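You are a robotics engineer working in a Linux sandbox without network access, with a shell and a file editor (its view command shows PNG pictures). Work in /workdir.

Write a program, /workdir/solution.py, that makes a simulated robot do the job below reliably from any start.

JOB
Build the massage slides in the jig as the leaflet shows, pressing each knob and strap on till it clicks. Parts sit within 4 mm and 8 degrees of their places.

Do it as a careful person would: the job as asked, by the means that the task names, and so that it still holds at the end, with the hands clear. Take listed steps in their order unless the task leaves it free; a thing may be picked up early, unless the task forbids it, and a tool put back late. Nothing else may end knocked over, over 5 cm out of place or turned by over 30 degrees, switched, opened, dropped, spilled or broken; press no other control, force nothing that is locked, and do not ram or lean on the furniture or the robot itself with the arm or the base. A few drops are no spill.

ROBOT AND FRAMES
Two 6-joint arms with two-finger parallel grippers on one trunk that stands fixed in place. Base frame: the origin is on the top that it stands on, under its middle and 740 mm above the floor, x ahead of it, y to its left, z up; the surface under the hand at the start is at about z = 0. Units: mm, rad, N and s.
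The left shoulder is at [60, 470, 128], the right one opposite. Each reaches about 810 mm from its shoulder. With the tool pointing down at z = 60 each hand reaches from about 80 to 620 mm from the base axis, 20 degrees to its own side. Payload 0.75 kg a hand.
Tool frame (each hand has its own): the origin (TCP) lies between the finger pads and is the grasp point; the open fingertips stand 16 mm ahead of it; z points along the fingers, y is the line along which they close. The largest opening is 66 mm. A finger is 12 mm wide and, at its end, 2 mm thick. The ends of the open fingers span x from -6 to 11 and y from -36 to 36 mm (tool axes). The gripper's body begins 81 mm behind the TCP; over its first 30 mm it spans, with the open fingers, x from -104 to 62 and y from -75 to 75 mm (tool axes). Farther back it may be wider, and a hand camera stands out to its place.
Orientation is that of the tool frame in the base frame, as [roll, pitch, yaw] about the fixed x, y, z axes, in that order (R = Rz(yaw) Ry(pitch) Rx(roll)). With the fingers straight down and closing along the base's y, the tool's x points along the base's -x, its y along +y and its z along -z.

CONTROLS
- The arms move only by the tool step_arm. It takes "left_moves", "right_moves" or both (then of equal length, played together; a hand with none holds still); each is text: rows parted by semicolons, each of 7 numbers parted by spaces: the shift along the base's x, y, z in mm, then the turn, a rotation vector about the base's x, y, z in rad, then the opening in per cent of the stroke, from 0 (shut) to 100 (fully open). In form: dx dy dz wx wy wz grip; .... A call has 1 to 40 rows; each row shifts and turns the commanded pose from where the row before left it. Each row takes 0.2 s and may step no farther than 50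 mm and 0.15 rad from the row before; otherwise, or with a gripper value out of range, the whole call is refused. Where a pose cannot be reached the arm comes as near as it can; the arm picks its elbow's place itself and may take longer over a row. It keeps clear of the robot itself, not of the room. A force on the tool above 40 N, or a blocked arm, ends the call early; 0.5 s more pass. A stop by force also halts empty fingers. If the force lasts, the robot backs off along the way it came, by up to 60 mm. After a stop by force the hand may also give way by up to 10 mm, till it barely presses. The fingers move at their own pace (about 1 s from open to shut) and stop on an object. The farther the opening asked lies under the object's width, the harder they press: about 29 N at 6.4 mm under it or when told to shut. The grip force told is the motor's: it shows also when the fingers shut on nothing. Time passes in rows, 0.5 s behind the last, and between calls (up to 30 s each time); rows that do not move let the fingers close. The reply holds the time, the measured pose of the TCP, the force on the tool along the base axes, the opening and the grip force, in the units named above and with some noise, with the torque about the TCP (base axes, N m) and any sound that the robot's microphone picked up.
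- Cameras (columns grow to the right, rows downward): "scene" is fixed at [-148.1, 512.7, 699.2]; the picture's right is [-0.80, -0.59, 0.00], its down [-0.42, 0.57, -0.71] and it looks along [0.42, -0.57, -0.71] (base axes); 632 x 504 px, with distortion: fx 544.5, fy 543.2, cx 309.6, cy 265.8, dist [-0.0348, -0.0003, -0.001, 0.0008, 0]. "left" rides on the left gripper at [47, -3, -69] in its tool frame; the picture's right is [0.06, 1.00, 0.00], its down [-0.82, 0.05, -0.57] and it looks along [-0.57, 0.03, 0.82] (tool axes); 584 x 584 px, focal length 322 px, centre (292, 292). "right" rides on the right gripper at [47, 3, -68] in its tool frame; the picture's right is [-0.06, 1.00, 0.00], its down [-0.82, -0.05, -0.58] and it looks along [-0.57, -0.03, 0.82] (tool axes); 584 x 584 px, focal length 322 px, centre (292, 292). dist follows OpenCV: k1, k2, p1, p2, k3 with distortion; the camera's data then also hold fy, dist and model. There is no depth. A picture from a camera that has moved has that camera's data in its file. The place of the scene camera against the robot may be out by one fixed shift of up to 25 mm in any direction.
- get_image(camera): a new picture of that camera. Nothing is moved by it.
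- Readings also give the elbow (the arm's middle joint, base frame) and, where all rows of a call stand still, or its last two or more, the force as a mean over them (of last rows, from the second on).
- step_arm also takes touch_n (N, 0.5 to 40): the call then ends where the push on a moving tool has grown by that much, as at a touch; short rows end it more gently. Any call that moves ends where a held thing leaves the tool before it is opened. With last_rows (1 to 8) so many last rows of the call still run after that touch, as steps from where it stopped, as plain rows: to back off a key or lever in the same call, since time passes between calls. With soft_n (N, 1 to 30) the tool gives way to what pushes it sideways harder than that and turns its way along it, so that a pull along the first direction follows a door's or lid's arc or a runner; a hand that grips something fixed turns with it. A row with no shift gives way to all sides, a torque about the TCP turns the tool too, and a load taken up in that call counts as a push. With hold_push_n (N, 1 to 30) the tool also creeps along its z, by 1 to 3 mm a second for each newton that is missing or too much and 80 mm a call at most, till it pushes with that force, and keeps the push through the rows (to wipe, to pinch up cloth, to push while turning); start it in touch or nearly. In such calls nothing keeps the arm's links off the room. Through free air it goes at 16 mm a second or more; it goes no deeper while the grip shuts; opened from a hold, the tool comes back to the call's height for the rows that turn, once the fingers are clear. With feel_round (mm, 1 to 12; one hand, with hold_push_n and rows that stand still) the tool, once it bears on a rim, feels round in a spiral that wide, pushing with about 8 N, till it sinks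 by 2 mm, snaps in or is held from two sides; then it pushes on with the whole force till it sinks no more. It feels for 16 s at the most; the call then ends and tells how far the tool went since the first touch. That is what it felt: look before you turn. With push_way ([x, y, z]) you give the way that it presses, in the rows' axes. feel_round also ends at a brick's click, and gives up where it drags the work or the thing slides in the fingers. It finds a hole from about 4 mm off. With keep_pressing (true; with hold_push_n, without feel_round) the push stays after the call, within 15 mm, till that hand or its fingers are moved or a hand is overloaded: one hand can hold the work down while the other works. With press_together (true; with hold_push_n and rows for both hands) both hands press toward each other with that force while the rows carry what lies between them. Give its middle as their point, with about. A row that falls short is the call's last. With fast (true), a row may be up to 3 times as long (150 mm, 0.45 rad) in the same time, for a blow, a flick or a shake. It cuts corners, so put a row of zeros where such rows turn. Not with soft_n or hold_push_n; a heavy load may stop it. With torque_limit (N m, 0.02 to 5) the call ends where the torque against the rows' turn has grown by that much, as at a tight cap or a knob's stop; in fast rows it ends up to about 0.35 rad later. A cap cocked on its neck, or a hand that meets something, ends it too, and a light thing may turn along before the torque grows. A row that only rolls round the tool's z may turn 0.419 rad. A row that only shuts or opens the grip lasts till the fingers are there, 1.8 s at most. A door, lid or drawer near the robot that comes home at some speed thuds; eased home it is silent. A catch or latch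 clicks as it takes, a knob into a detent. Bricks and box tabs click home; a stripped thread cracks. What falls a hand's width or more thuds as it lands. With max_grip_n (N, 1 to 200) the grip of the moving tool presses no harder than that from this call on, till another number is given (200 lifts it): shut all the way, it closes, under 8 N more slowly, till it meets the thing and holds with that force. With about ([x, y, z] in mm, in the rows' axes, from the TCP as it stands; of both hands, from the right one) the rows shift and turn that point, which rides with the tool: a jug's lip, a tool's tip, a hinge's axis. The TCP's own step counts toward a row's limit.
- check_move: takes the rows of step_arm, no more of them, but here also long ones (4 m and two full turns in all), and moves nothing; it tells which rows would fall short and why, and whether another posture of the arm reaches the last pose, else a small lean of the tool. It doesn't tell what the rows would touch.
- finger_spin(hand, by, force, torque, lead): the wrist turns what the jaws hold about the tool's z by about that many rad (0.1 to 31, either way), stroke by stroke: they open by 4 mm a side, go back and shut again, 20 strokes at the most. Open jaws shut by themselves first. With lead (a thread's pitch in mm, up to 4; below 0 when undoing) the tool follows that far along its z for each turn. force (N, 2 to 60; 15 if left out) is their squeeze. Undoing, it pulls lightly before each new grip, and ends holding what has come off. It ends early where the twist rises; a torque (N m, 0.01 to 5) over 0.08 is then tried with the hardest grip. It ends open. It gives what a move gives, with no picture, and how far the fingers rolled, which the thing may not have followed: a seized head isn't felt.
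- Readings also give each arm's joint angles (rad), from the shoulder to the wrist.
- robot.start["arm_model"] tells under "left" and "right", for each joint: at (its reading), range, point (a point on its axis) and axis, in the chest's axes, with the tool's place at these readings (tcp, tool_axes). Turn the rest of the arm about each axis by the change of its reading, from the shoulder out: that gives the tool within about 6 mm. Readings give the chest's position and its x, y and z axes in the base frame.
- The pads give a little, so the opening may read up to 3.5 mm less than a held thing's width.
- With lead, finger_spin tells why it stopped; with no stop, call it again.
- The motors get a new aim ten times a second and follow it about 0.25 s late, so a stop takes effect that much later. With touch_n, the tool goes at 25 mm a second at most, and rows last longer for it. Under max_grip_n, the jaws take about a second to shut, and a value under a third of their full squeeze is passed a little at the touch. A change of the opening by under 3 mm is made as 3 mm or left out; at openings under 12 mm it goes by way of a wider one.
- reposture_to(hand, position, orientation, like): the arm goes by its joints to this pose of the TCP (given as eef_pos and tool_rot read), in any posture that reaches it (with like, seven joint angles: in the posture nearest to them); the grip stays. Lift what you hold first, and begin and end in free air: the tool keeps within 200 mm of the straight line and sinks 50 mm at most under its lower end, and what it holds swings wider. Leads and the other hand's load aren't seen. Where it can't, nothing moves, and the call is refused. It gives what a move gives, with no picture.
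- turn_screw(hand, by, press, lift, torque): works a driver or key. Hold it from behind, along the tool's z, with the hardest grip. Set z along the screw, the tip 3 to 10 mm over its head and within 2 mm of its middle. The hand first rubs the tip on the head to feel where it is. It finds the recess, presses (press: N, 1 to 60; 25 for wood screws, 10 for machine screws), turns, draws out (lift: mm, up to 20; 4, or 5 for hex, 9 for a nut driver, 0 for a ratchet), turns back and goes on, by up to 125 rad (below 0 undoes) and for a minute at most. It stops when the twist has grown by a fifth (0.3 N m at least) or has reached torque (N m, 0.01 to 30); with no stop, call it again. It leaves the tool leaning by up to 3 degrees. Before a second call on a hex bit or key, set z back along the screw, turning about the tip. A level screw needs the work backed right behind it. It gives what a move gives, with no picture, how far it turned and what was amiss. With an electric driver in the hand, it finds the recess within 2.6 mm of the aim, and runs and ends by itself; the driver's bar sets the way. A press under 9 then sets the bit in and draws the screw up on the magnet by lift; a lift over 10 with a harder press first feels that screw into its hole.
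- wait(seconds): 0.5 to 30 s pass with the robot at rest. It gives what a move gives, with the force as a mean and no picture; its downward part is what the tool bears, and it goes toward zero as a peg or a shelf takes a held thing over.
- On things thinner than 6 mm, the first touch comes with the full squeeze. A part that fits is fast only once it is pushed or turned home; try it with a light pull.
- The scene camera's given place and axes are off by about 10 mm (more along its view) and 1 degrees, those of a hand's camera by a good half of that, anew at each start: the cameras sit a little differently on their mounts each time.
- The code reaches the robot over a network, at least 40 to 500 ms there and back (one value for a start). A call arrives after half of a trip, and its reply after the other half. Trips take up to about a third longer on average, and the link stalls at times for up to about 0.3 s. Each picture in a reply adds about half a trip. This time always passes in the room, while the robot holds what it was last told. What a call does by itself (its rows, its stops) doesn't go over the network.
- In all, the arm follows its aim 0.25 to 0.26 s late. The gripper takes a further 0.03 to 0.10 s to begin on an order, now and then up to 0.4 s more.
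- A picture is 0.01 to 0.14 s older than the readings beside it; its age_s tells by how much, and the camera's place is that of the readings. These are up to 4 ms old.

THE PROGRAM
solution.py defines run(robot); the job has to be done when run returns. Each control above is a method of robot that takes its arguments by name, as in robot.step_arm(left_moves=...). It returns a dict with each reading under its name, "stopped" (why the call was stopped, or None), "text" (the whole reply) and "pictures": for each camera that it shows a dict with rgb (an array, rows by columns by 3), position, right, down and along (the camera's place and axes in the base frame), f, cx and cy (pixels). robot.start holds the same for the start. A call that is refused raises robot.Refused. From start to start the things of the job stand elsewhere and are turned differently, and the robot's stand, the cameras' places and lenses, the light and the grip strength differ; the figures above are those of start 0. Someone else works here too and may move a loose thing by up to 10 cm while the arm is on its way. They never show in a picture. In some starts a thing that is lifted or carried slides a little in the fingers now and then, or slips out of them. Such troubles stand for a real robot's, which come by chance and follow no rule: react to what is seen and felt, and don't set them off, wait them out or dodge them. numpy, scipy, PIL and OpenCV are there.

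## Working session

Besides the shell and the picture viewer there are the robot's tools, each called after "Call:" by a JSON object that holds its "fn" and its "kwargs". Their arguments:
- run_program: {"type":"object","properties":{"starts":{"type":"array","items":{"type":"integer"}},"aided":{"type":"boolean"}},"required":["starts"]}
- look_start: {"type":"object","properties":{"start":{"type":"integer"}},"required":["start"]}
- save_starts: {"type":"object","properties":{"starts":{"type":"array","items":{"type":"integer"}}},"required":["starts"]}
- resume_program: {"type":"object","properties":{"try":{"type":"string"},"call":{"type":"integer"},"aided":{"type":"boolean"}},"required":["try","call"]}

Start 0 reads:
clock: 0.0
left_eef_pos: [329.5, 130.1, 262.7]
left_tool_rot: [3.131, -0.009, 3.14]
left_contact_force: [-0.6, -0.4, -0.7]
left_moment: [0.03, -0.03, 0.01]
left_grip_width: 66.0
left_gripper_force: 0.1
left_joint angles: [0.899, 0.291, 0.0, 1.065, 0.002, 1.799, 0.899]
left_elbow: [149.1, 358.1, 397.9]
right_eef_pos: [266.1, -114.7, 275.4]
right_tool_rot: [-3.131, -0.007, -3.142]
right_contact_force: [0.1, -0.2, -0.3]
right_moment: [-0.04, 0.0, -0.01]
right_grip_width: 66.0
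right_gripper_force: 0.0
right_joint angles: [1.044, 0.209, 0.0, 1.14, 0.002, 1.805, 1.044]
right_elbow: [119.9, -365.9, 409.1]
chest position: [0.1, -0.0, 128.1]
chest axes: [[1.0, -0.0002, 0.0], [0.0002, 1.0, 0.0], [0.0, 0.0, 1.0]]
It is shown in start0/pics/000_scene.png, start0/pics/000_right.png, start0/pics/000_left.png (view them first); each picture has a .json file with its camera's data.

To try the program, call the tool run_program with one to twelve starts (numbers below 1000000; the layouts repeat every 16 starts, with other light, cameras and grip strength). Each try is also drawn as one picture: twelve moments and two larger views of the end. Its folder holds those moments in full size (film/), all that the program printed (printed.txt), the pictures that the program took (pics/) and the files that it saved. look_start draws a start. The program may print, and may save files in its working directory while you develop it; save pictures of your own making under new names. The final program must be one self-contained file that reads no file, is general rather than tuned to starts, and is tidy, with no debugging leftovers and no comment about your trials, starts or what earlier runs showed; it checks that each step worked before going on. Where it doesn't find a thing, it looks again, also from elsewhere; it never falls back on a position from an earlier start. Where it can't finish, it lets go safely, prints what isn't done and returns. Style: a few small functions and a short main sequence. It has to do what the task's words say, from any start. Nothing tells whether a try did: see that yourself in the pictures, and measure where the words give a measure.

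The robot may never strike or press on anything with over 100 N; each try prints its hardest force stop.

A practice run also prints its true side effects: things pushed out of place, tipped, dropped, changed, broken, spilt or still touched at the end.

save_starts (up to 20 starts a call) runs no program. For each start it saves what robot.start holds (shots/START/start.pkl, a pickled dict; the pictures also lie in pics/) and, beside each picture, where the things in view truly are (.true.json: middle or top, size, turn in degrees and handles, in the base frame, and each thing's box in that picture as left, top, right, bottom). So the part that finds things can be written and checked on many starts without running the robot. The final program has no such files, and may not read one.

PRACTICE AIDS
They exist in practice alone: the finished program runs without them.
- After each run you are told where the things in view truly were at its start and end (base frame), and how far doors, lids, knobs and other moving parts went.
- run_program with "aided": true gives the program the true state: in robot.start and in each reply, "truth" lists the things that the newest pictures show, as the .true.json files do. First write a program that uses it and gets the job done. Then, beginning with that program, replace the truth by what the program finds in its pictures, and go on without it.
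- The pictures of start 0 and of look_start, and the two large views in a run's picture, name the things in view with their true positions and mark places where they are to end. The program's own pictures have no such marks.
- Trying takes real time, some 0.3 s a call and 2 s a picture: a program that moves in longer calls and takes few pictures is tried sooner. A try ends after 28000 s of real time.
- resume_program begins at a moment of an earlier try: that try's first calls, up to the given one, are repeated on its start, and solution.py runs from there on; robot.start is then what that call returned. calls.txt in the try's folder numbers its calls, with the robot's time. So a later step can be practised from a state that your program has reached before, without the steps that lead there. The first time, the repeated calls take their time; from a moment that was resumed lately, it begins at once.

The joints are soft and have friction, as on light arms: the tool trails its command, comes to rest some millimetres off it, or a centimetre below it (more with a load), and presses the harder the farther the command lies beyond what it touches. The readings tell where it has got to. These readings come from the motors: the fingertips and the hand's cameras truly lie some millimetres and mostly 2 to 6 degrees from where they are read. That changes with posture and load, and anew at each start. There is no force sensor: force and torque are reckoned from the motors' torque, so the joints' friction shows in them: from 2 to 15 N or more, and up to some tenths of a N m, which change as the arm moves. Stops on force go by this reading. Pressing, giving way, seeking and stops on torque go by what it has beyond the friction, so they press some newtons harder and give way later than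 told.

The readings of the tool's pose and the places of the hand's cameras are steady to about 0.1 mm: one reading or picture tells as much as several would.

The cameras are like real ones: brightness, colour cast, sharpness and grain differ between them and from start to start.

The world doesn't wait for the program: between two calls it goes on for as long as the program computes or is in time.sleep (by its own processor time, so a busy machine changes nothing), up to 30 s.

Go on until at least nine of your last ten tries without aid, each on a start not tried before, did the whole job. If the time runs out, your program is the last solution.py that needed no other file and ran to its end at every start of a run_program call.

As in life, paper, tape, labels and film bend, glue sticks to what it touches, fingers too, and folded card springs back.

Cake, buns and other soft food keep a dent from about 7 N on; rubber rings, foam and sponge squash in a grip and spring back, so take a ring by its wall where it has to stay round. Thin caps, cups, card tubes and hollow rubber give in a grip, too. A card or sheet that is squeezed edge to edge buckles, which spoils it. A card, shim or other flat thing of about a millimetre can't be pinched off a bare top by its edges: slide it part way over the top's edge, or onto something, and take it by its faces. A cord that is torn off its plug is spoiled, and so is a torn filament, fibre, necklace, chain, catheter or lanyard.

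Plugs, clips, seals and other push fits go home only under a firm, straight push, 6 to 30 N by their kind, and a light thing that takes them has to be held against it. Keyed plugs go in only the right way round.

```bash
cd /workdir; ls -laR . | head -50; cat start0/pics/*.json; nproc; free -g; python3 -c "import cv2, scipy, numpy; print(cv2.__version__, scipy.__version__, numpy.__version__)"
```

```text
.:
total 16
drwxr-xr-x  4 agent agent 4096 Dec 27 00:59 .
drwxr-xr-x 22 root  root  4096 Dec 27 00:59 ..
drwxr-xr-x  2 agent agent 4096 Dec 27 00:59 pics
drwxr-xr-x  3 agent agent 4096 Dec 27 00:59 start0

./pics:
total 8
drwxr-xr-x 2 agent agent 4096 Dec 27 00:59 .
drwxr-xr-x 4 agent agent 4096 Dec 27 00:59 ..

./start0:
total 12
drwxr-xr-x 3 agent agent 4096 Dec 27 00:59 .
drwxr-xr-x 4 agent agent 4096 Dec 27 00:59 ..
drwxr-xr-x 2 agent agent 4096 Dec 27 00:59 pics

./start0/pics:
total 1404
drwxr-xr-x 2 agent agent   4096 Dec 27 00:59 .
drwxr-xr-x 3 agent agent   4096 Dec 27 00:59 ..
-rw-r--r-- 1 agent agent    191 Jan  1  1970 000_left.json
-rw-r--r-- 1 agent agent 467251 Jan  1  1970 000_left.png
-rw-r--r-- 1 agent agent    196 Jan  1  1970 000_right.json
-rw-r--r-- 1 agent agent 484317 Jan  1  1970 000_right.png
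-rw-r--r-- 1 agent agent    274 Jan  1  1970 000_scene.json
-rw-r--r-- 1 agent agent 455932 Jan  1  1970 000_scene.png
{"position": [283.5, 126.3, 331.3], "right": [-0.0581, 0.9982, 0.0103], "down": [0.822, 0.042, 0.568], "along": [0.5666, 0.0415, -0.8229], "f": 322.1, "cx": 292.0, "cy": 292.0, "age_s": 0.08}{"position": [219.1, -110.6, 343.9], "right": [0.0595, 0.9982, -0.01], "down": [0.8204, -0.0432, 0.5701], "along": [0.5687, -0.0421, -0.8214], "f": 322.1, "cx": 292.0, "cy": 292.0, "age_s": 0.092}{"position": [-148.1, 512.7, 699.2], "right": [-0.8038, -0.5948, 0.0], "down": [-0.4212, 0.5692, -0.7061], "along": [0.42, -0.5676, -0.7081], "f": 544.5, "cx": 309.6, "cy": 265.8, "fy": 543.2, "dist": [-0.0348, -0.0003, -0.001, 0.0008, 0], "model": "radial", "age_s": 0.093}2
               total        used        free      shared  buff/cache   available
Mem:               3           0           3           0           0           3
Swap:              0           0           0
4.12.0 1.16.1 2.3.5
```

View /workdir/start0/pics/000_scene.png

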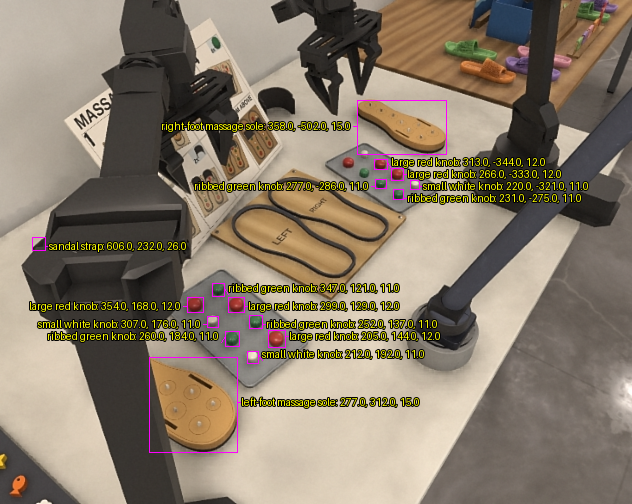

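View /workdir/start0/pics/000_right.png

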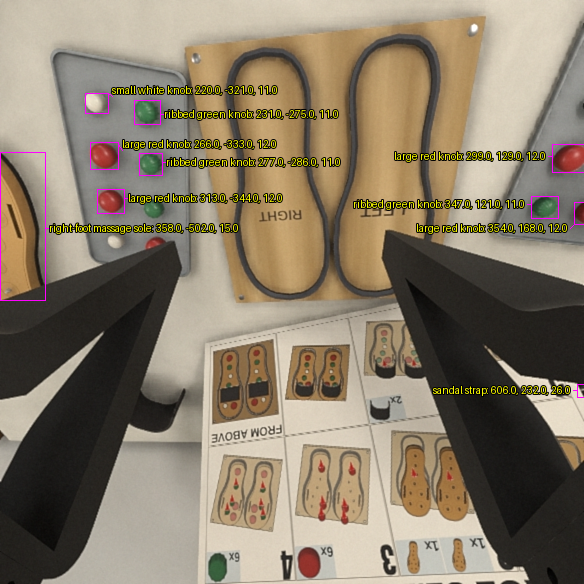

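View /workdir/start0/pics/000_left.png

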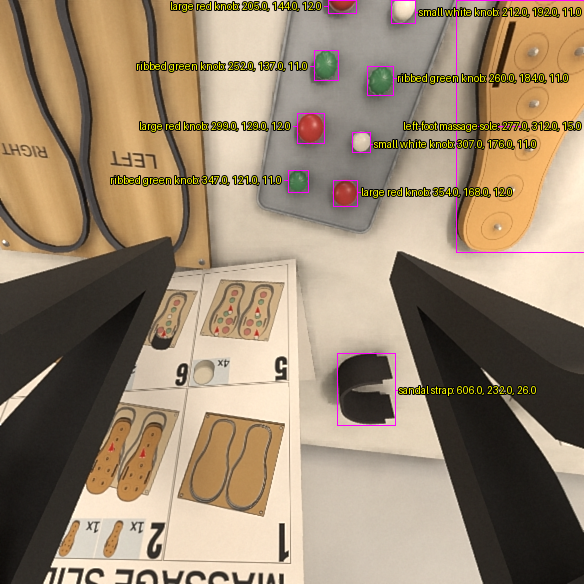

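Call:
{"fn": "save_starts", "kwargs": {"starts": [0,1,2,3,4,5,6,7,8,9,10,11,12,13,14,15]}}

```text
shots/0: start.pkl, pics/000_scene.true.json, pics/000_right.true.json, pics/000_left.true.json
shots/1: start.pkl, pics/000_scene.true.json, pics/000_right.true.json, pics/000_left.true.json
shots/2: start.pkl, pics/000_scene.true.json, pics/000_right.true.json, pics/000_left.true.json
shots/3: start.pkl, pics/000_scene.true.json, pics/000_right.true.json, pics/000_left.true.json
shots/4: start.pkl, pics/000_scene.true.json, pics/000_right.true.json, pics/000_left.true.json
shots/5: start.pkl, pics/000_scene.true.json, pics/000_right.true.json, pics/000_left.true.json
shots/6: start.pkl, pics/000_scene.true.json, pics/000_right.true.json, pics/000_left.true.json
shots/7: start.pkl, pics/000_scene.true.json, pics/000_right.true.json, pics/000_left.true.json
shots/8: start.pkl, pics/000_scene.true.json, pics/000_right.true.json, pics/000_left.true.json
shots/9: start.pkl, pics/000_scene.true.json, pics/000_right.true.json, pics/000_left.true.json
shots/10: start.pkl, pics/000_scene.true.json, pics/000_right.true.json, pics/000_left.true.json
shots/11: start.pkl, pics/000_scene.true.json, pics/000_right.true.json, pics/000_left.true.json
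shots/12: start.pkl, pics/000_scene.true.json, pics/000_right.true.json, pics/000_left.true.json
shots/13: start.pkl, pics/000_scene.true.json, pics/000_right.true.json, pics/000_left.true.json
shots/14: start.pkl, pics/000_scene.true.json, pics/000_right.true.json, pics/000_left.true.json
shots/15: start.pkl, pics/000_scene.true.json, pics/000_right.true.json, pics/000_left.true.json
```

Call:
{"fn": "look_start", "kwargs": {"start": 1}}

```text
clock: 0.0
left_eef_pos: [299.8, 189.0, 291.0]
left_tool_rot: [3.133, -0.007, -3.141]
left_contact_force: [0.0, 0.5, 1.0]
left_moment: [0.01, 0.01, 0.0]
left_grip_width: 66.0
left_gripper_force: 0.0
left_joint angles: [0.864, 0.066, 0.0, 1.279, 0.002, 1.808, 0.864]
left_elbow: [112.0, 410.0, 423.1]
right_eef_pos: [341.2, -95.0, 211.8]
right_tool_rot: [-3.131, -0.009, -3.138]
right_contact_force: [0.0, -0.3, 0.5]
right_moment: [-0.02, 0.02, 0.02]
right_grip_width: 66.0
right_gripper_force: 0.1
right_joint angles: [0.927, 0.407, 0.0, 1.059, 0.002, 1.689, 0.923]
right_elbow: [164.0, -332.1, 379.9]
chest position: [-0.0, 0.2, 128.0]
chest axes: [[1.0, -0.0002, 0.0], [0.0002, 1.0, 0.0], [0.0, 0.0, 1.0]]
pictures: runs/002_start1/pics/000_scene.png, runs/002_start1/pics/000_right.png, runs/002_start1/pics/000_left.png
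```

```bash
cd /workdir; ls -R shots/0; for f in shots/0/pics/*.true.json; do echo $f; cat $f; echo; done; python3 -c "
import pickle
d=pickle.load(open('shots/0/start.pkl','rb'))
for k,v in d.items():
    if k=='pictures':
        for c,p in v.items(): print(c,{kk:(vv if kk!='rgb' else vv.shape) for kk,vv in p.items()})
    else: print(k,v)
"
```

```text
shots/0:
pics
start.pkl

shots/0/pics:
000_left.json
000_left.png
000_left.true.json
000_right.json
000_right.png
000_right.true.json
000_scene.json
000_scene.png
000_scene.true.json
shots/0/pics/000_left.true.json
{"time_s": 0.0, "things": [{"name": "left-foot massage sole", "centre": [277.0, 312.0, 15.0], "size": [92.0, 243.0, 29.0], "yaw": 94.0, "tilt": 0, "foot_top_z": [0.0, 29.0], "box": [456, 0, 584, 252]}, {"name": "right-foot massage sole", "centre": [358.0, -502.0, 15.0], "size": [92.0, 243.0, 29.0], "yaw": 77.0, "tilt": 0, "foot_top_z": [0.0, 29.0]}, {"name": "large red knob", "centre": [299.0, 129.0, 12.0], "size": [24.0, 24.0, 16.0], "yaw": -99.0, "tilt": 0, "foot_top_z": [4.0, 20.0], "box": [297, 113, 324, 143]}, {"name": "ribbed green knob", "centre": [347.0, 121.0, 11.0], "size": [20.0, 20.0, 15.0], "yaw": -99.0, "tilt": 0, "foot_top_z": [4.0, 19.0], "box": [288, 170, 308, 192]}, {"name": "small white knob", "centre": [307.0, 176.0, 11.0], "size": [16.0, 16.0, 14.0], "yaw": -99.0, "tilt": 0, "foot_top_z": [4.0, 18.0], "box": [352, 132, 370, 152]}, {"name": "ribbed green knob", "centre": [260.0, 184.0, 11.0], "size": [20.0, 20.0, 15.0], "yaw": -99.0, "tilt": 0, "foot_top_z": [4.0, 19.0], "box": [367, 66, 393, 95]}, {"name": "large red knob", "centre": [205.0, 144.0, 12.0], "size": [24.0, 24.0, 16.0], "yaw": -99.0, "tilt": 0, "foot_top_z": [4.0, 20.0], "box": [328, 0, 356, 13]}, {"name": "ribbed green knob",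 "centre": [252.0, 137.0, 11.0], "size": [20.0, 20.0, 15.0], "yaw": -99.0, "tilt": 0, "foot_top_z": [4.0, 19.0], "box": [314, 50, 338, 80]}, {"name": "large red knob", "centre": [354.0, 168.0, 12.0], "size": [24.0, 24.0, 16.0], "yaw": -99.0, "tilt": 0, "foot_top_z": [4.0, 20.0], "box": [333, 180, 357, 206]}, {"name": "small white knob", "centre": [212.0, 192.0, 11.0], "size": [16.0, 16.0, 14.0], "yaw": -99.0, "tilt": 0, "foot_top_z": [4.0, 18.0], "box": [391, 0, 415, 23]}, {"name": "sandal strap", "centre": [606.0, 232.0, 26.0], "size": [79.0, 52.0, 69.0], "yaw": 15.0, "tilt": 90, "foot_top_z": [0.0, 52.0], "box": [337, 353, 395, 425]}, {"name": "large red knob", "centre": [313.0, -344.0, 12.0], "size": [24.0, 24.0, 16.0], "yaw": -103.0, "tilt": 0, "foot_top_z": [4.0, 20.0]}, {"name": "ribbed green knob", "centre": [231.0, -275.0, 11.0], "size": [20.0, 20.0, 15.0], "yaw": -103.0, "tilt": 0, "foot_top_z": [4.0, 19.0]}, {"name": "small white knob", "centre": [220.0, -321.0, 11.0], "size": [16.0, 16.0, 14.0], "yaw": -103.0, "tilt": 0, "foot_top_z": [4.0, 18.0]}, {"name": "ribbed green knob", "centre": [277.0, -286.0, 11.0], "size": [20.0, 20.0, 15.0], "yaw": -103.0, "tilt": 0, "foot_top_z": [4.0, 19.0]}, {"name": "large red knob", "centre": [266.0, -333.0, 12.0], "size": [24.0, 24.0, 16.0], "yaw": -103.0, "tilt": 0, "foot_top_z": [4.0, 20.0]}]}
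shots/0/pics/000_right.true.json
{"time_s": 0.0, "things": [{"name": "left-foot massage sole", "centre": [277.0, 312.0, 15.0], "size": [92.0, 243.0, 29.0], "yaw": 94.0, "tilt": 0, "foot_top_z": [0.0, 29.0]}, {"name": "right-foot massage sole", "centre": [358.0, -502.0, 15.0], "size": [92.0, 243.0, 29.0], "yaw": 77.0, "tilt": 0, "foot_top_z": [0.0, 29.0], "box": [0, 152, 45, 300]}, {"name": "large red knob", "centre": [299.0, 129.0, 12.0], "size": [24.0, 24.0, 16.0], "yaw": -99.0, "tilt": 0, "foot_top_z": [4.0, 20.0], "box": [552, 144, 584, 172]}, {"name": "ribbed green knob", "centre": [347.0, 121.0, 11.0], "size": [20.0, 20.0, 15.0], "yaw": -99.0, "tilt": 0, "foot_top_z": [4.0, 19.0], "box": [531, 196, 558, 218]}, {"name": "small white knob", "centre": [307.0, 176.0, 11.0], "size": [16.0, 16.0, 14.0], "yaw": -99.0, "tilt": 0, "foot_top_z": [4.0, 18.0]}, {"name": "ribbed green knob", "centre": [260.0, 184.0, 11.0], "size": [20.0, 20.0, 15.0], "yaw": -99.0, "tilt": 0, "foot_top_z": [4.0, 19.0]}, {"name": "large red knob", "centre": [205.0, 144.0, 12.0], "size": [24.0, 24.0, 16.0], "yaw": -99.0, "tilt": 0, "foot_top_z": [4.0, 20.0]}, {"name": "ribbed green knob", "centre": [252.0, 137.0, 11.0], "size": [20.0, 20.0, 15.0], "yaw": -99.0, "tilt": 0, "foot_top_z": [4.0, 19.0]}, {"name": "large red knob", "centre": [354.0, 168.0, 12.0], "size": [24.0, 24.0, 16.0], "yaw": -99.0, "tilt": 0, "foot_top_z": [4.0, 20.0], "box": [574, 202, 584, 224]}, {"name": "small white knob", "centre": [212.0, 192.0, 11.0], "size": [16.0, 16.0, 14.0], "yaw": -99.0, "tilt": 0, "foot_top_z": [4.0, 18.0]}, {"name": "sandal strap", "centre": [606.0, 232.0, 26.0], "size": [79.0, 52.0, 69.0], "yaw": 15.0, "tilt": 90, "foot_top_z": [0.0, 52.0], "box": [577, 384, 584, 397]}, {"name": "large red knob", "centre":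 [313.0, -344.0, 12.0], "size": [24.0, 24.0, 16.0], "yaw": -103.0, "tilt": 0, "foot_top_z": [4.0, 20.0], "box": [97, 189, 124, 213]}, {"name": "ribbed green knob", "centre": [231.0, -275.0, 11.0], "size": [20.0, 20.0, 15.0], "yaw": -103.0, "tilt": 0, "foot_top_z": [4.0, 19.0], "box": [134, 100, 160, 124]}, {"name": "small white knob", "centre": [220.0, -321.0, 11.0], "size": [16.0, 16.0, 14.0], "yaw": -103.0, "tilt": 0, "foot_top_z": [4.0, 18.0], "box": [85, 93, 108, 113]}, {"name": "ribbed green knob", "centre": [277.0, -286.0, 11.0], "size": [20.0, 20.0, 15.0], "yaw": -103.0, "tilt": 0, "foot_top_z": [4.0, 19.0], "box": [139, 153, 162, 175]}, {"name": "large red knob", "centre": [266.0, -333.0, 12.0], "size": [24.0, 24.0, 16.0], "yaw": -103.0, "tilt": 0, "foot_top_z": [4.0, 20.0], "box": [90, 142, 118, 169]}]}
shots/0/pics/000_scene.true.json
{"time_s": 0.0, "things": [{"name": "left-foot massage sole", "centre": [277.0, 312.0, 15.0], "size": [92.0, 243.0, 29.0], "yaw": 94.0, "tilt": 0, "foot_top_z": [0.0, 29.0], "box": [149, 357, 237, 452]}, {"name": "right-foot massage sole", "centre": [358.0, -502.0, 15.0], "size": [92.0, 243.0, 29.0], "yaw": 77.0, "tilt": 0, "foot_top_z": [0.0, 29.0], "box": [357, 100, 446, 154]}, {"name": "large red knob", "centre": [299.0, 129.0, 12.0], "size": [24.0, 24.0, 16.0], "yaw": -99.0, "tilt": 0, "foot_top_z": [4.0, 20.0], "box": [228, 297, 244, 312]}, {"name": "ribbed green knob", "centre": [347.0, 121.0, 11.0], "size": [20.0, 20.0, 15.0], "yaw": -99.0, "tilt": 0, "foot_top_z": [4.0, 19.0], "box": [212, 283, 224, 296]}, {"name": "small white knob", "centre": [307.0, 176.0, 11.0], "size": [16.0, 16.0, 14.0], "yaw": -99.0, "tilt": 0, "foot_top_z": [4.0, 18.0], "box": [207, 316, 218, 327]}, {"name": "ribbed green knob", "centre": [260.0, 184.0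, 11.0], "size": [20.0, 20.0, 15.0], "yaw": -99.0, "tilt": 0, "foot_top_z": [4.0, 19.0], "box": [225, 331, 239, 346]}, {"name": "large red knob", "centre": [205.0, 144.0, 12.0], "size": [24.0, 24.0, 16.0], "yaw": -99.0, "tilt": 0, "foot_top_z": [4.0, 20.0], "box": [268, 330, 285, 347]}, {"name": "ribbed green knob", "centre": [252.0, 137.0, 11.0], "size": [20.0, 20.0, 15.0], "yaw": -99.0, "tilt": 0, "foot_top_z": [4.0, 19.0], "box": [249, 315, 262, 328]}, {"name": "large red knob", "centre": [354.0, 168.0, 12.0], "size": [24.0, 24.0, 16.0], "yaw": -99.0, "tilt": 0, "foot_top_z": [4.0, 20.0], "box": [187, 297, 203, 312]}, {"name": "small white knob", "centre": [212.0, 192.0, 11.0], "size": [16.0, 16.0, 14.0], "yaw": -99.0, "tilt": 0, "foot_top_z": [4.0, 18.0], "box": [247, 351, 258, 363]}, {"name": "sandal strap", "centre": [606.0, 232.0, 26.0], "size": [79.0, 52.0, 69.0], "yaw": 15.0, "tilt": 90, "foot_top_z": [0.0, 52.0], "box": [32, 237, 45, 250]}, {"name": "large red knob", "centre": [313.0, -344.0, 12.0], "size": [24.0, 24.0, 16.0], "yaw": -103.0, "tilt": 0, "foot_top_z": [4.0, 20.0], "box": [374, 159, 387, 169]}, {"name": "ribbed green knob", "centre": [231.0, -275.0, 11.0], "size": [20.0, 20.0, 15.0], "yaw": -103.0, "tilt": 0, "foot_top_z": [4.0, 19.0], "box": [393, 189, 403, 199]}, {"name": "small white knob", "centre": [220.0, -321.0, 11.0], "size": [16.0, 16.0, 14.0], "yaw": -103.0, "tilt": 0, "foot_top_z": [4.0, 18.0], "box": [410, 180, 419, 189]}, {"name": "ribbed green knob", "centre": [277.0, -286.0, 11.0], "size": [20.0, 20.0, 15.0], "yaw": -103.0, "tilt": 0, "foot_top_z": [4.0, 19.0], "box": [375, 179, 386, 188]}, {"name": "large red knob", "centre": [266.0, -333.0, 12.0], "size": [24.0, 24.0, 16.0], "yaw": -103.0, "tilt": 0, "foot_top_z": [4.0, 20.0], "box":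 [391, 168, 403, 180]}]}
stopped None
text clock: 0.0
left_eef_pos: [329.5, 130.1, 262.7]
left_tool_rot: [3.131, -0.009, 3.14]
left_contact_force: [-0.6, -0.4, -0.7]
left_moment: [0.03, -0.03, 0.01]
left_grip_width: 66.0
left_gripper_force: 0.1
left_joint angles: [0.899, 0.291, 0.0, 1.065, 0.002, 1.799, 0.899]
left_elbow: [149.1, 358.1, 397.9]
right_eef_pos: [266.1, -114.7, 275.4]
right_tool_rot: [-3.131, -0.007, -3.142]
right_contact_force: [0.1, -0.2, -0.3]
right_moment: [-0.04, 0.0, -0.01]
right_grip_width: 66.0
right_gripper_force: 0.0
right_joint angles: [1.044, 0.209, 0.0, 1.14, 0.002, 1.805, 1.044]
right_elbow: [119.9, -365.9, 409.1]
chest position: [0.1, -0.0, 128.1]
chest axes: [[1.0, -0.0002, 0.0], [0.0002, 1.0, 0.0], [0.0, 0.0, 1.0]]
clock 0.0
left_eef_pos [329.5, 130.1, 262.7]
left_tool_rot [3.131, -0.009, 3.14]
left_contact_force [-0.6, -0.4, -0.7]
left_moment [0.03, -0.03, 0.01]
left_grip_width 66.0
left_gripper_force 0.1
left_joint angles [0.899, 0.291, 0.0, 1.065, 0.002, 1.799, 0.899]
left_elbow [149.1, 358.1, 397.9]
right_eef_pos [266.1, -114.7, 275.4]
right_tool_rot [-3.131, -0.007, -3.142]
right_contact_force [0.1, -0.2, -0.3]
right_moment [-0.04, 0.0, -0.01]
right_grip_width 66.0
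right_gripper_force 0.0
right_joint angles [1.044, 0.209, 0.0, 1.14, 0.002, 1.805, 1.044]
right_elbow [119.9, -365.9, 409.1]
chest position [0.1, -0.0, 128.1]
chest axes [[1.0, -0.0002, 0.0], [0.0002, 1.0, 0.0], [0.0, 0.0, 1.0]]
scene {'position': array([-148.1,  512.7,  699.2]), 'right': array([-0.8038, -0.5948,  0.    ]), 'down': array([-0.4212,  0.5692, -0.7061]), 'along': array([ 0.42  , -0.5676, -0.7081]), 'f': 544.5, 'cx': 309.6, 'cy': 265.8, 'fy': 543.2, 'dist': array([-0.0348, -0.0003, -0.001 ,  0.0008,  0.    ]), 'model': 'radial', 'age_s': 0.093, 'rgb': (504, 632, 3)}
right {'position': array([ 219.1, -110.6,  343.9]), 'right': array([ 0.0595,  0.9982, -0.01  ]), 'down': array([ 0.8204, -0.0432,  0.5701]), 'along': array([ 0.5687, -0.0421, -0.8214]), 'f': 322.1, 'cx': 292.0, 'cy': 292.0, 'age_s': 0.092, 'rgb': (584, 584, 3)}
left {'position': array([283.5, 126.3, 331.3]), 'right': array([-0.0581,  0.9982,  0.0103]), 'down': array([0.822, 0.042, 0.568]), 'along': array([ 0.5666,  0.0415, -0.8229]), 'f': 322.1, 'cx': 292.0, 'cy': 292.0, 'age_s': 0.08, 'rgb': (584, 584, 3)}
arm_model {'left': {'at': [0.89954, 0.2913, 0.0, 1.06395, 0.00157, 1.79978, 0.89832], 'range': [[-3.05433, 3.05433], [-1.81514, 1.22173], [0.0, 0.0], [0.03491, 3.10669], [-3.05433, 3.05433], [-1.8326, 2.19911], [-3.05433, 3.05433]], 'point': [[60.0, 470.0, -48.0], [60.0, 470.0, 0.0], [60.0, 470.0, 0.0], [149.1, 357.9, 270.3], [270.6, 204.9, 313.1], [331.3, 128.4, 334.4], [330.3, 129.4, 229.7]], 'axis': [[0.0, 0.0, -1.0], [0.783, 0.622, 0.0], [0.0, 0.0, 0.0], [0.783, 0.622, 0.0], [-0.6076, 0.7649, -0.2138], [0.7833, 0.6217, -0.0015], [0.0096, -0.0096, 0.9999]], 'slides': [False, False, False, False, False, False, False], 'tcp': [329.5, 130.3, 134.7], 'tool_axes': [[-1.0, 0.0008, 0.0088], [0.0009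, 1.0, 0.0096], [-0.0088, 0.0096, -0.9999]]}, 'right': {'at': [1.04458, 0.20926, 0.0, 1.14005, 0.00122, 1.80415, 1.04301], 'range': [[-3.05433, 3.05433], [-1.81514, 1.22173], [0.0, 0.0], [0.03491, 3.10669], [-3.05433, 3.05433], [-1.8326, 2.19911], [-3.05433, 3.05433]], 'point': [[60.0, -470.0, -48.0], [60.0, -470.0, 0.0], [60.0, -470.0, 0.0], [120.6, -365.7, 281.1], [218.6, -197.0, 325.1], [267.6, -112.7, 347.0], [266.8, -113.7, 242.3]], 'axis': [[0.0, 0.0, 1.0], [-0.8647, 0.5023, 0.0], [0.0, 0.0, 0.0], [-0.8647, 0.5023, 0.0], [0.49, 0.8436, 0.2197], [-0.8648, 0.5021, 0.0012], [-0.007, -0.0097, -0.9999]], 'slides': [False, False, False, False, False, False, False], 'tcp': [266.2, -114.6, 147.3], 'tool_axes': [[-1.0, -0.001, 0.0062], [-0.001, 1.0, -0.0097], [-0.0062, -0.0097, -0.9999]]}}
```

```bash
cd /workdir; mkdir -p tmp; python3 -c "
import pickle, numpy as np, cv2
for cam in ['scene','left','right']:
  for part in range(2):
    ims=[]
    for s in range(part*8,part*8+8):
        d=pickle.load(open(f'shots/{s}/start.pkl','rb'))
        im=d['pictures'][cam]['rgb'][:,:,::-1].copy()
        im=cv2.resize(im,(500,int(500*im.shape[0]/im.shape[1])))
        im=cv2.resize(im,(500,500 if cam!='scene' else 400))
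        cv2.putText(im,str(s),(10,30),0,1,(0,0,255),2)
        ims.append(im)
    cv2.imwrite(f'tmp/{cam}{part}.png',np.vstack([np.hstack(ims[:4]),np.hstack(ims[4:])]))
for s in range(16):
    d=pickle.load(open(f'shots/{s}/start.pkl','rb'))
    print(s,[(c,p['rgb'].shape,p['f'],p.get('dist')) for c,p in d['pictures'].items()],d['pictures']['scene']['position'], d['chest position'])
"
```

```text
0 [('scene', (504, 632, 3), 544.5, array([-0.0348, -0.0003, -0.001 ,  0.0008,  0.    ])), ('right', (584, 584, 3), 322.1, None), ('left', (584, 584, 3), 322.1, None)] [-148.1  512.7  699.2] [0.1, -0.0, 128.1]
1 [('scene', (504, 632, 3), 667.3, array([-0.0348, -0.0003, -0.001 ,  0.0008,  0.    ])), ('right', (584, 584, 3), 322.1, None), ('left', (584, 584, 3), 322.1, None)] [-393.7  600.9  493. ] [-0.0, 0.2, 128.0]
2 [('scene', (504, 632, 3), 579.5, array([-0.0348, -0.0003, -0.001 ,  0.0008,  0.    ])), ('right', (584, 584, 3), 322.1, None), ('left', (584, 584, 3), 322.1, None)] [ -12.6  -88.4 1139.8] [0.1, -0.0, 128.0]
3 [('scene', (504, 632, 3), 526.3, array([-0.0348, -0.0003, -0.001 ,  0.0008,  0.    ])), ('right', (584, 584, 3), 322.1, None), ('left', (584, 584, 3), 322.1, None)] [ 186.2 -988.3  719.3] [-0.1, -0.2, 128.0]
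4 [('scene', (504, 632, 3), 676.3, array([-0.0348, -0.0003, -0.001 ,  0.0008,  0.    ])), ('right', (584, 584, 3), 322.1, None), ('left', (584, 584, 3), 322.1, None)] [-271.1  449.5 1305.5] [-0.1, 0.1, 128.1]
5 [('scene', (504, 632, 3), 676.3, array([-0.0348, -0.0003, -0.001 ,  0.0008,  0.    ])), ('right', (584, 584, 3), 322.1, None), ('left', (584, 584, 3), 322.1, None)] [-377.9  438.8  774.6] [0.0, -0.1, 127.8]
6 [('scene', (504, 632, 3), 633.0, array([-0.0348, -0.0003, -0.001 ,  0.0008,  0.    ])), ('right', (584, 584, 3), 322.1, None), ('left', (584, 584, 3), 322.1, None)] [120.9 743.8 354.4] [0.1, 0.0, 127.9]
7 [('scene', (504, 632, 3), 587.7, array([-0.0348, -0.0003, -0.001 ,  0.0008,  0.    ])), ('right', (584, 584, 3), 322.1, None), ('left', (584, 584, 3), 322.1, None)] [189.2 817.3 348.9] [-0.1, -0.0, 127.8]
8 [('scene', (504, 632, 3), 609.2, array([-0.0348, -0.0003, -0.001 ,  0.0008,  0.    ])), ('right', (584, 584, 3), 322.1, None), ('left', (584, 584, 3), 322.1, None)] [  131.9 -1098.5   432.5] [0.0, -0.2, 127.8]
9 [('scene', (504, 632, 3), 676.3, array([-0.0348, -0.0003, -0.001 ,  0.0008,  0.    ])), ('right', (584, 584, 3), 322.1, None), ('left', (584, 584, 3), 322.1, None)] [ -28.2 -721.3 1195.9] [-0.0, 0.0, 128.0]
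10 [('scene', (504, 632, 3), 598.3, array([-0.0348, -0.0003, -0.001 ,  0.0008,  0.    ])), ('right', (584, 584, 3), 322.1, None), ('left', (584, 584, 3), 322.1, None)] [-297.5 -634.4  661.1] [-0.1, 0.1, 127.9]
11 [('scene', (504, 632, 3), 606.7, array([-0.0348, -0.0003, -0.001 ,  0.0008,  0.    ])), ('right', (584, 584, 3), 322.1, None), ('left', (584, 584, 3), 322.1, None)] [-303.9  574.1  464.6] [0.0, -0.1, 128.2]
12 [('scene', (504, 632, 3), 559.4, array([-0.0348, -0.0003, -0.001 ,  0.0008,  0.    ])), ('right', (584, 584, 3), 322.1, None), ('left', (584, 584, 3), 322.1, None)] [  -11.  -1042.3   400.6] [-0.0, 0.0, 128.1]
13 [('scene', (504, 632, 3), 642.8, array([-0.0348, -0.0003, -0.001 ,  0.0008,  0.    ])), ('right', (584, 584, 3), 322.1, None), ('left', (584, 584, 3), 322.1, None)] [-223.7  653.4  347. ] [-0.1, -0.0, 128.0]
14 [('scene', (504, 632, 3), 676.3, array([-0.0348, -0.0003, -0.001 ,  0.0008,  0.    ])), ('right', (584, 584, 3), 322.1, None), ('left', (584, 584, 3), 322.1, None)] [-146.7  502.5  907.5] [-0.1, 0.1, 128.0]
15 [('scene', (504, 632, 3), 667.3, array([-0.0348, -0.0003, -0.001 ,  0.0008,  0.    ])), ('right', (584, 584, 3), 322.1, None), ('left', (584, 584, 3), 322.1, None)] [-232.2  476.8  790.7] [0.2, -0.0, 128.0]
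```

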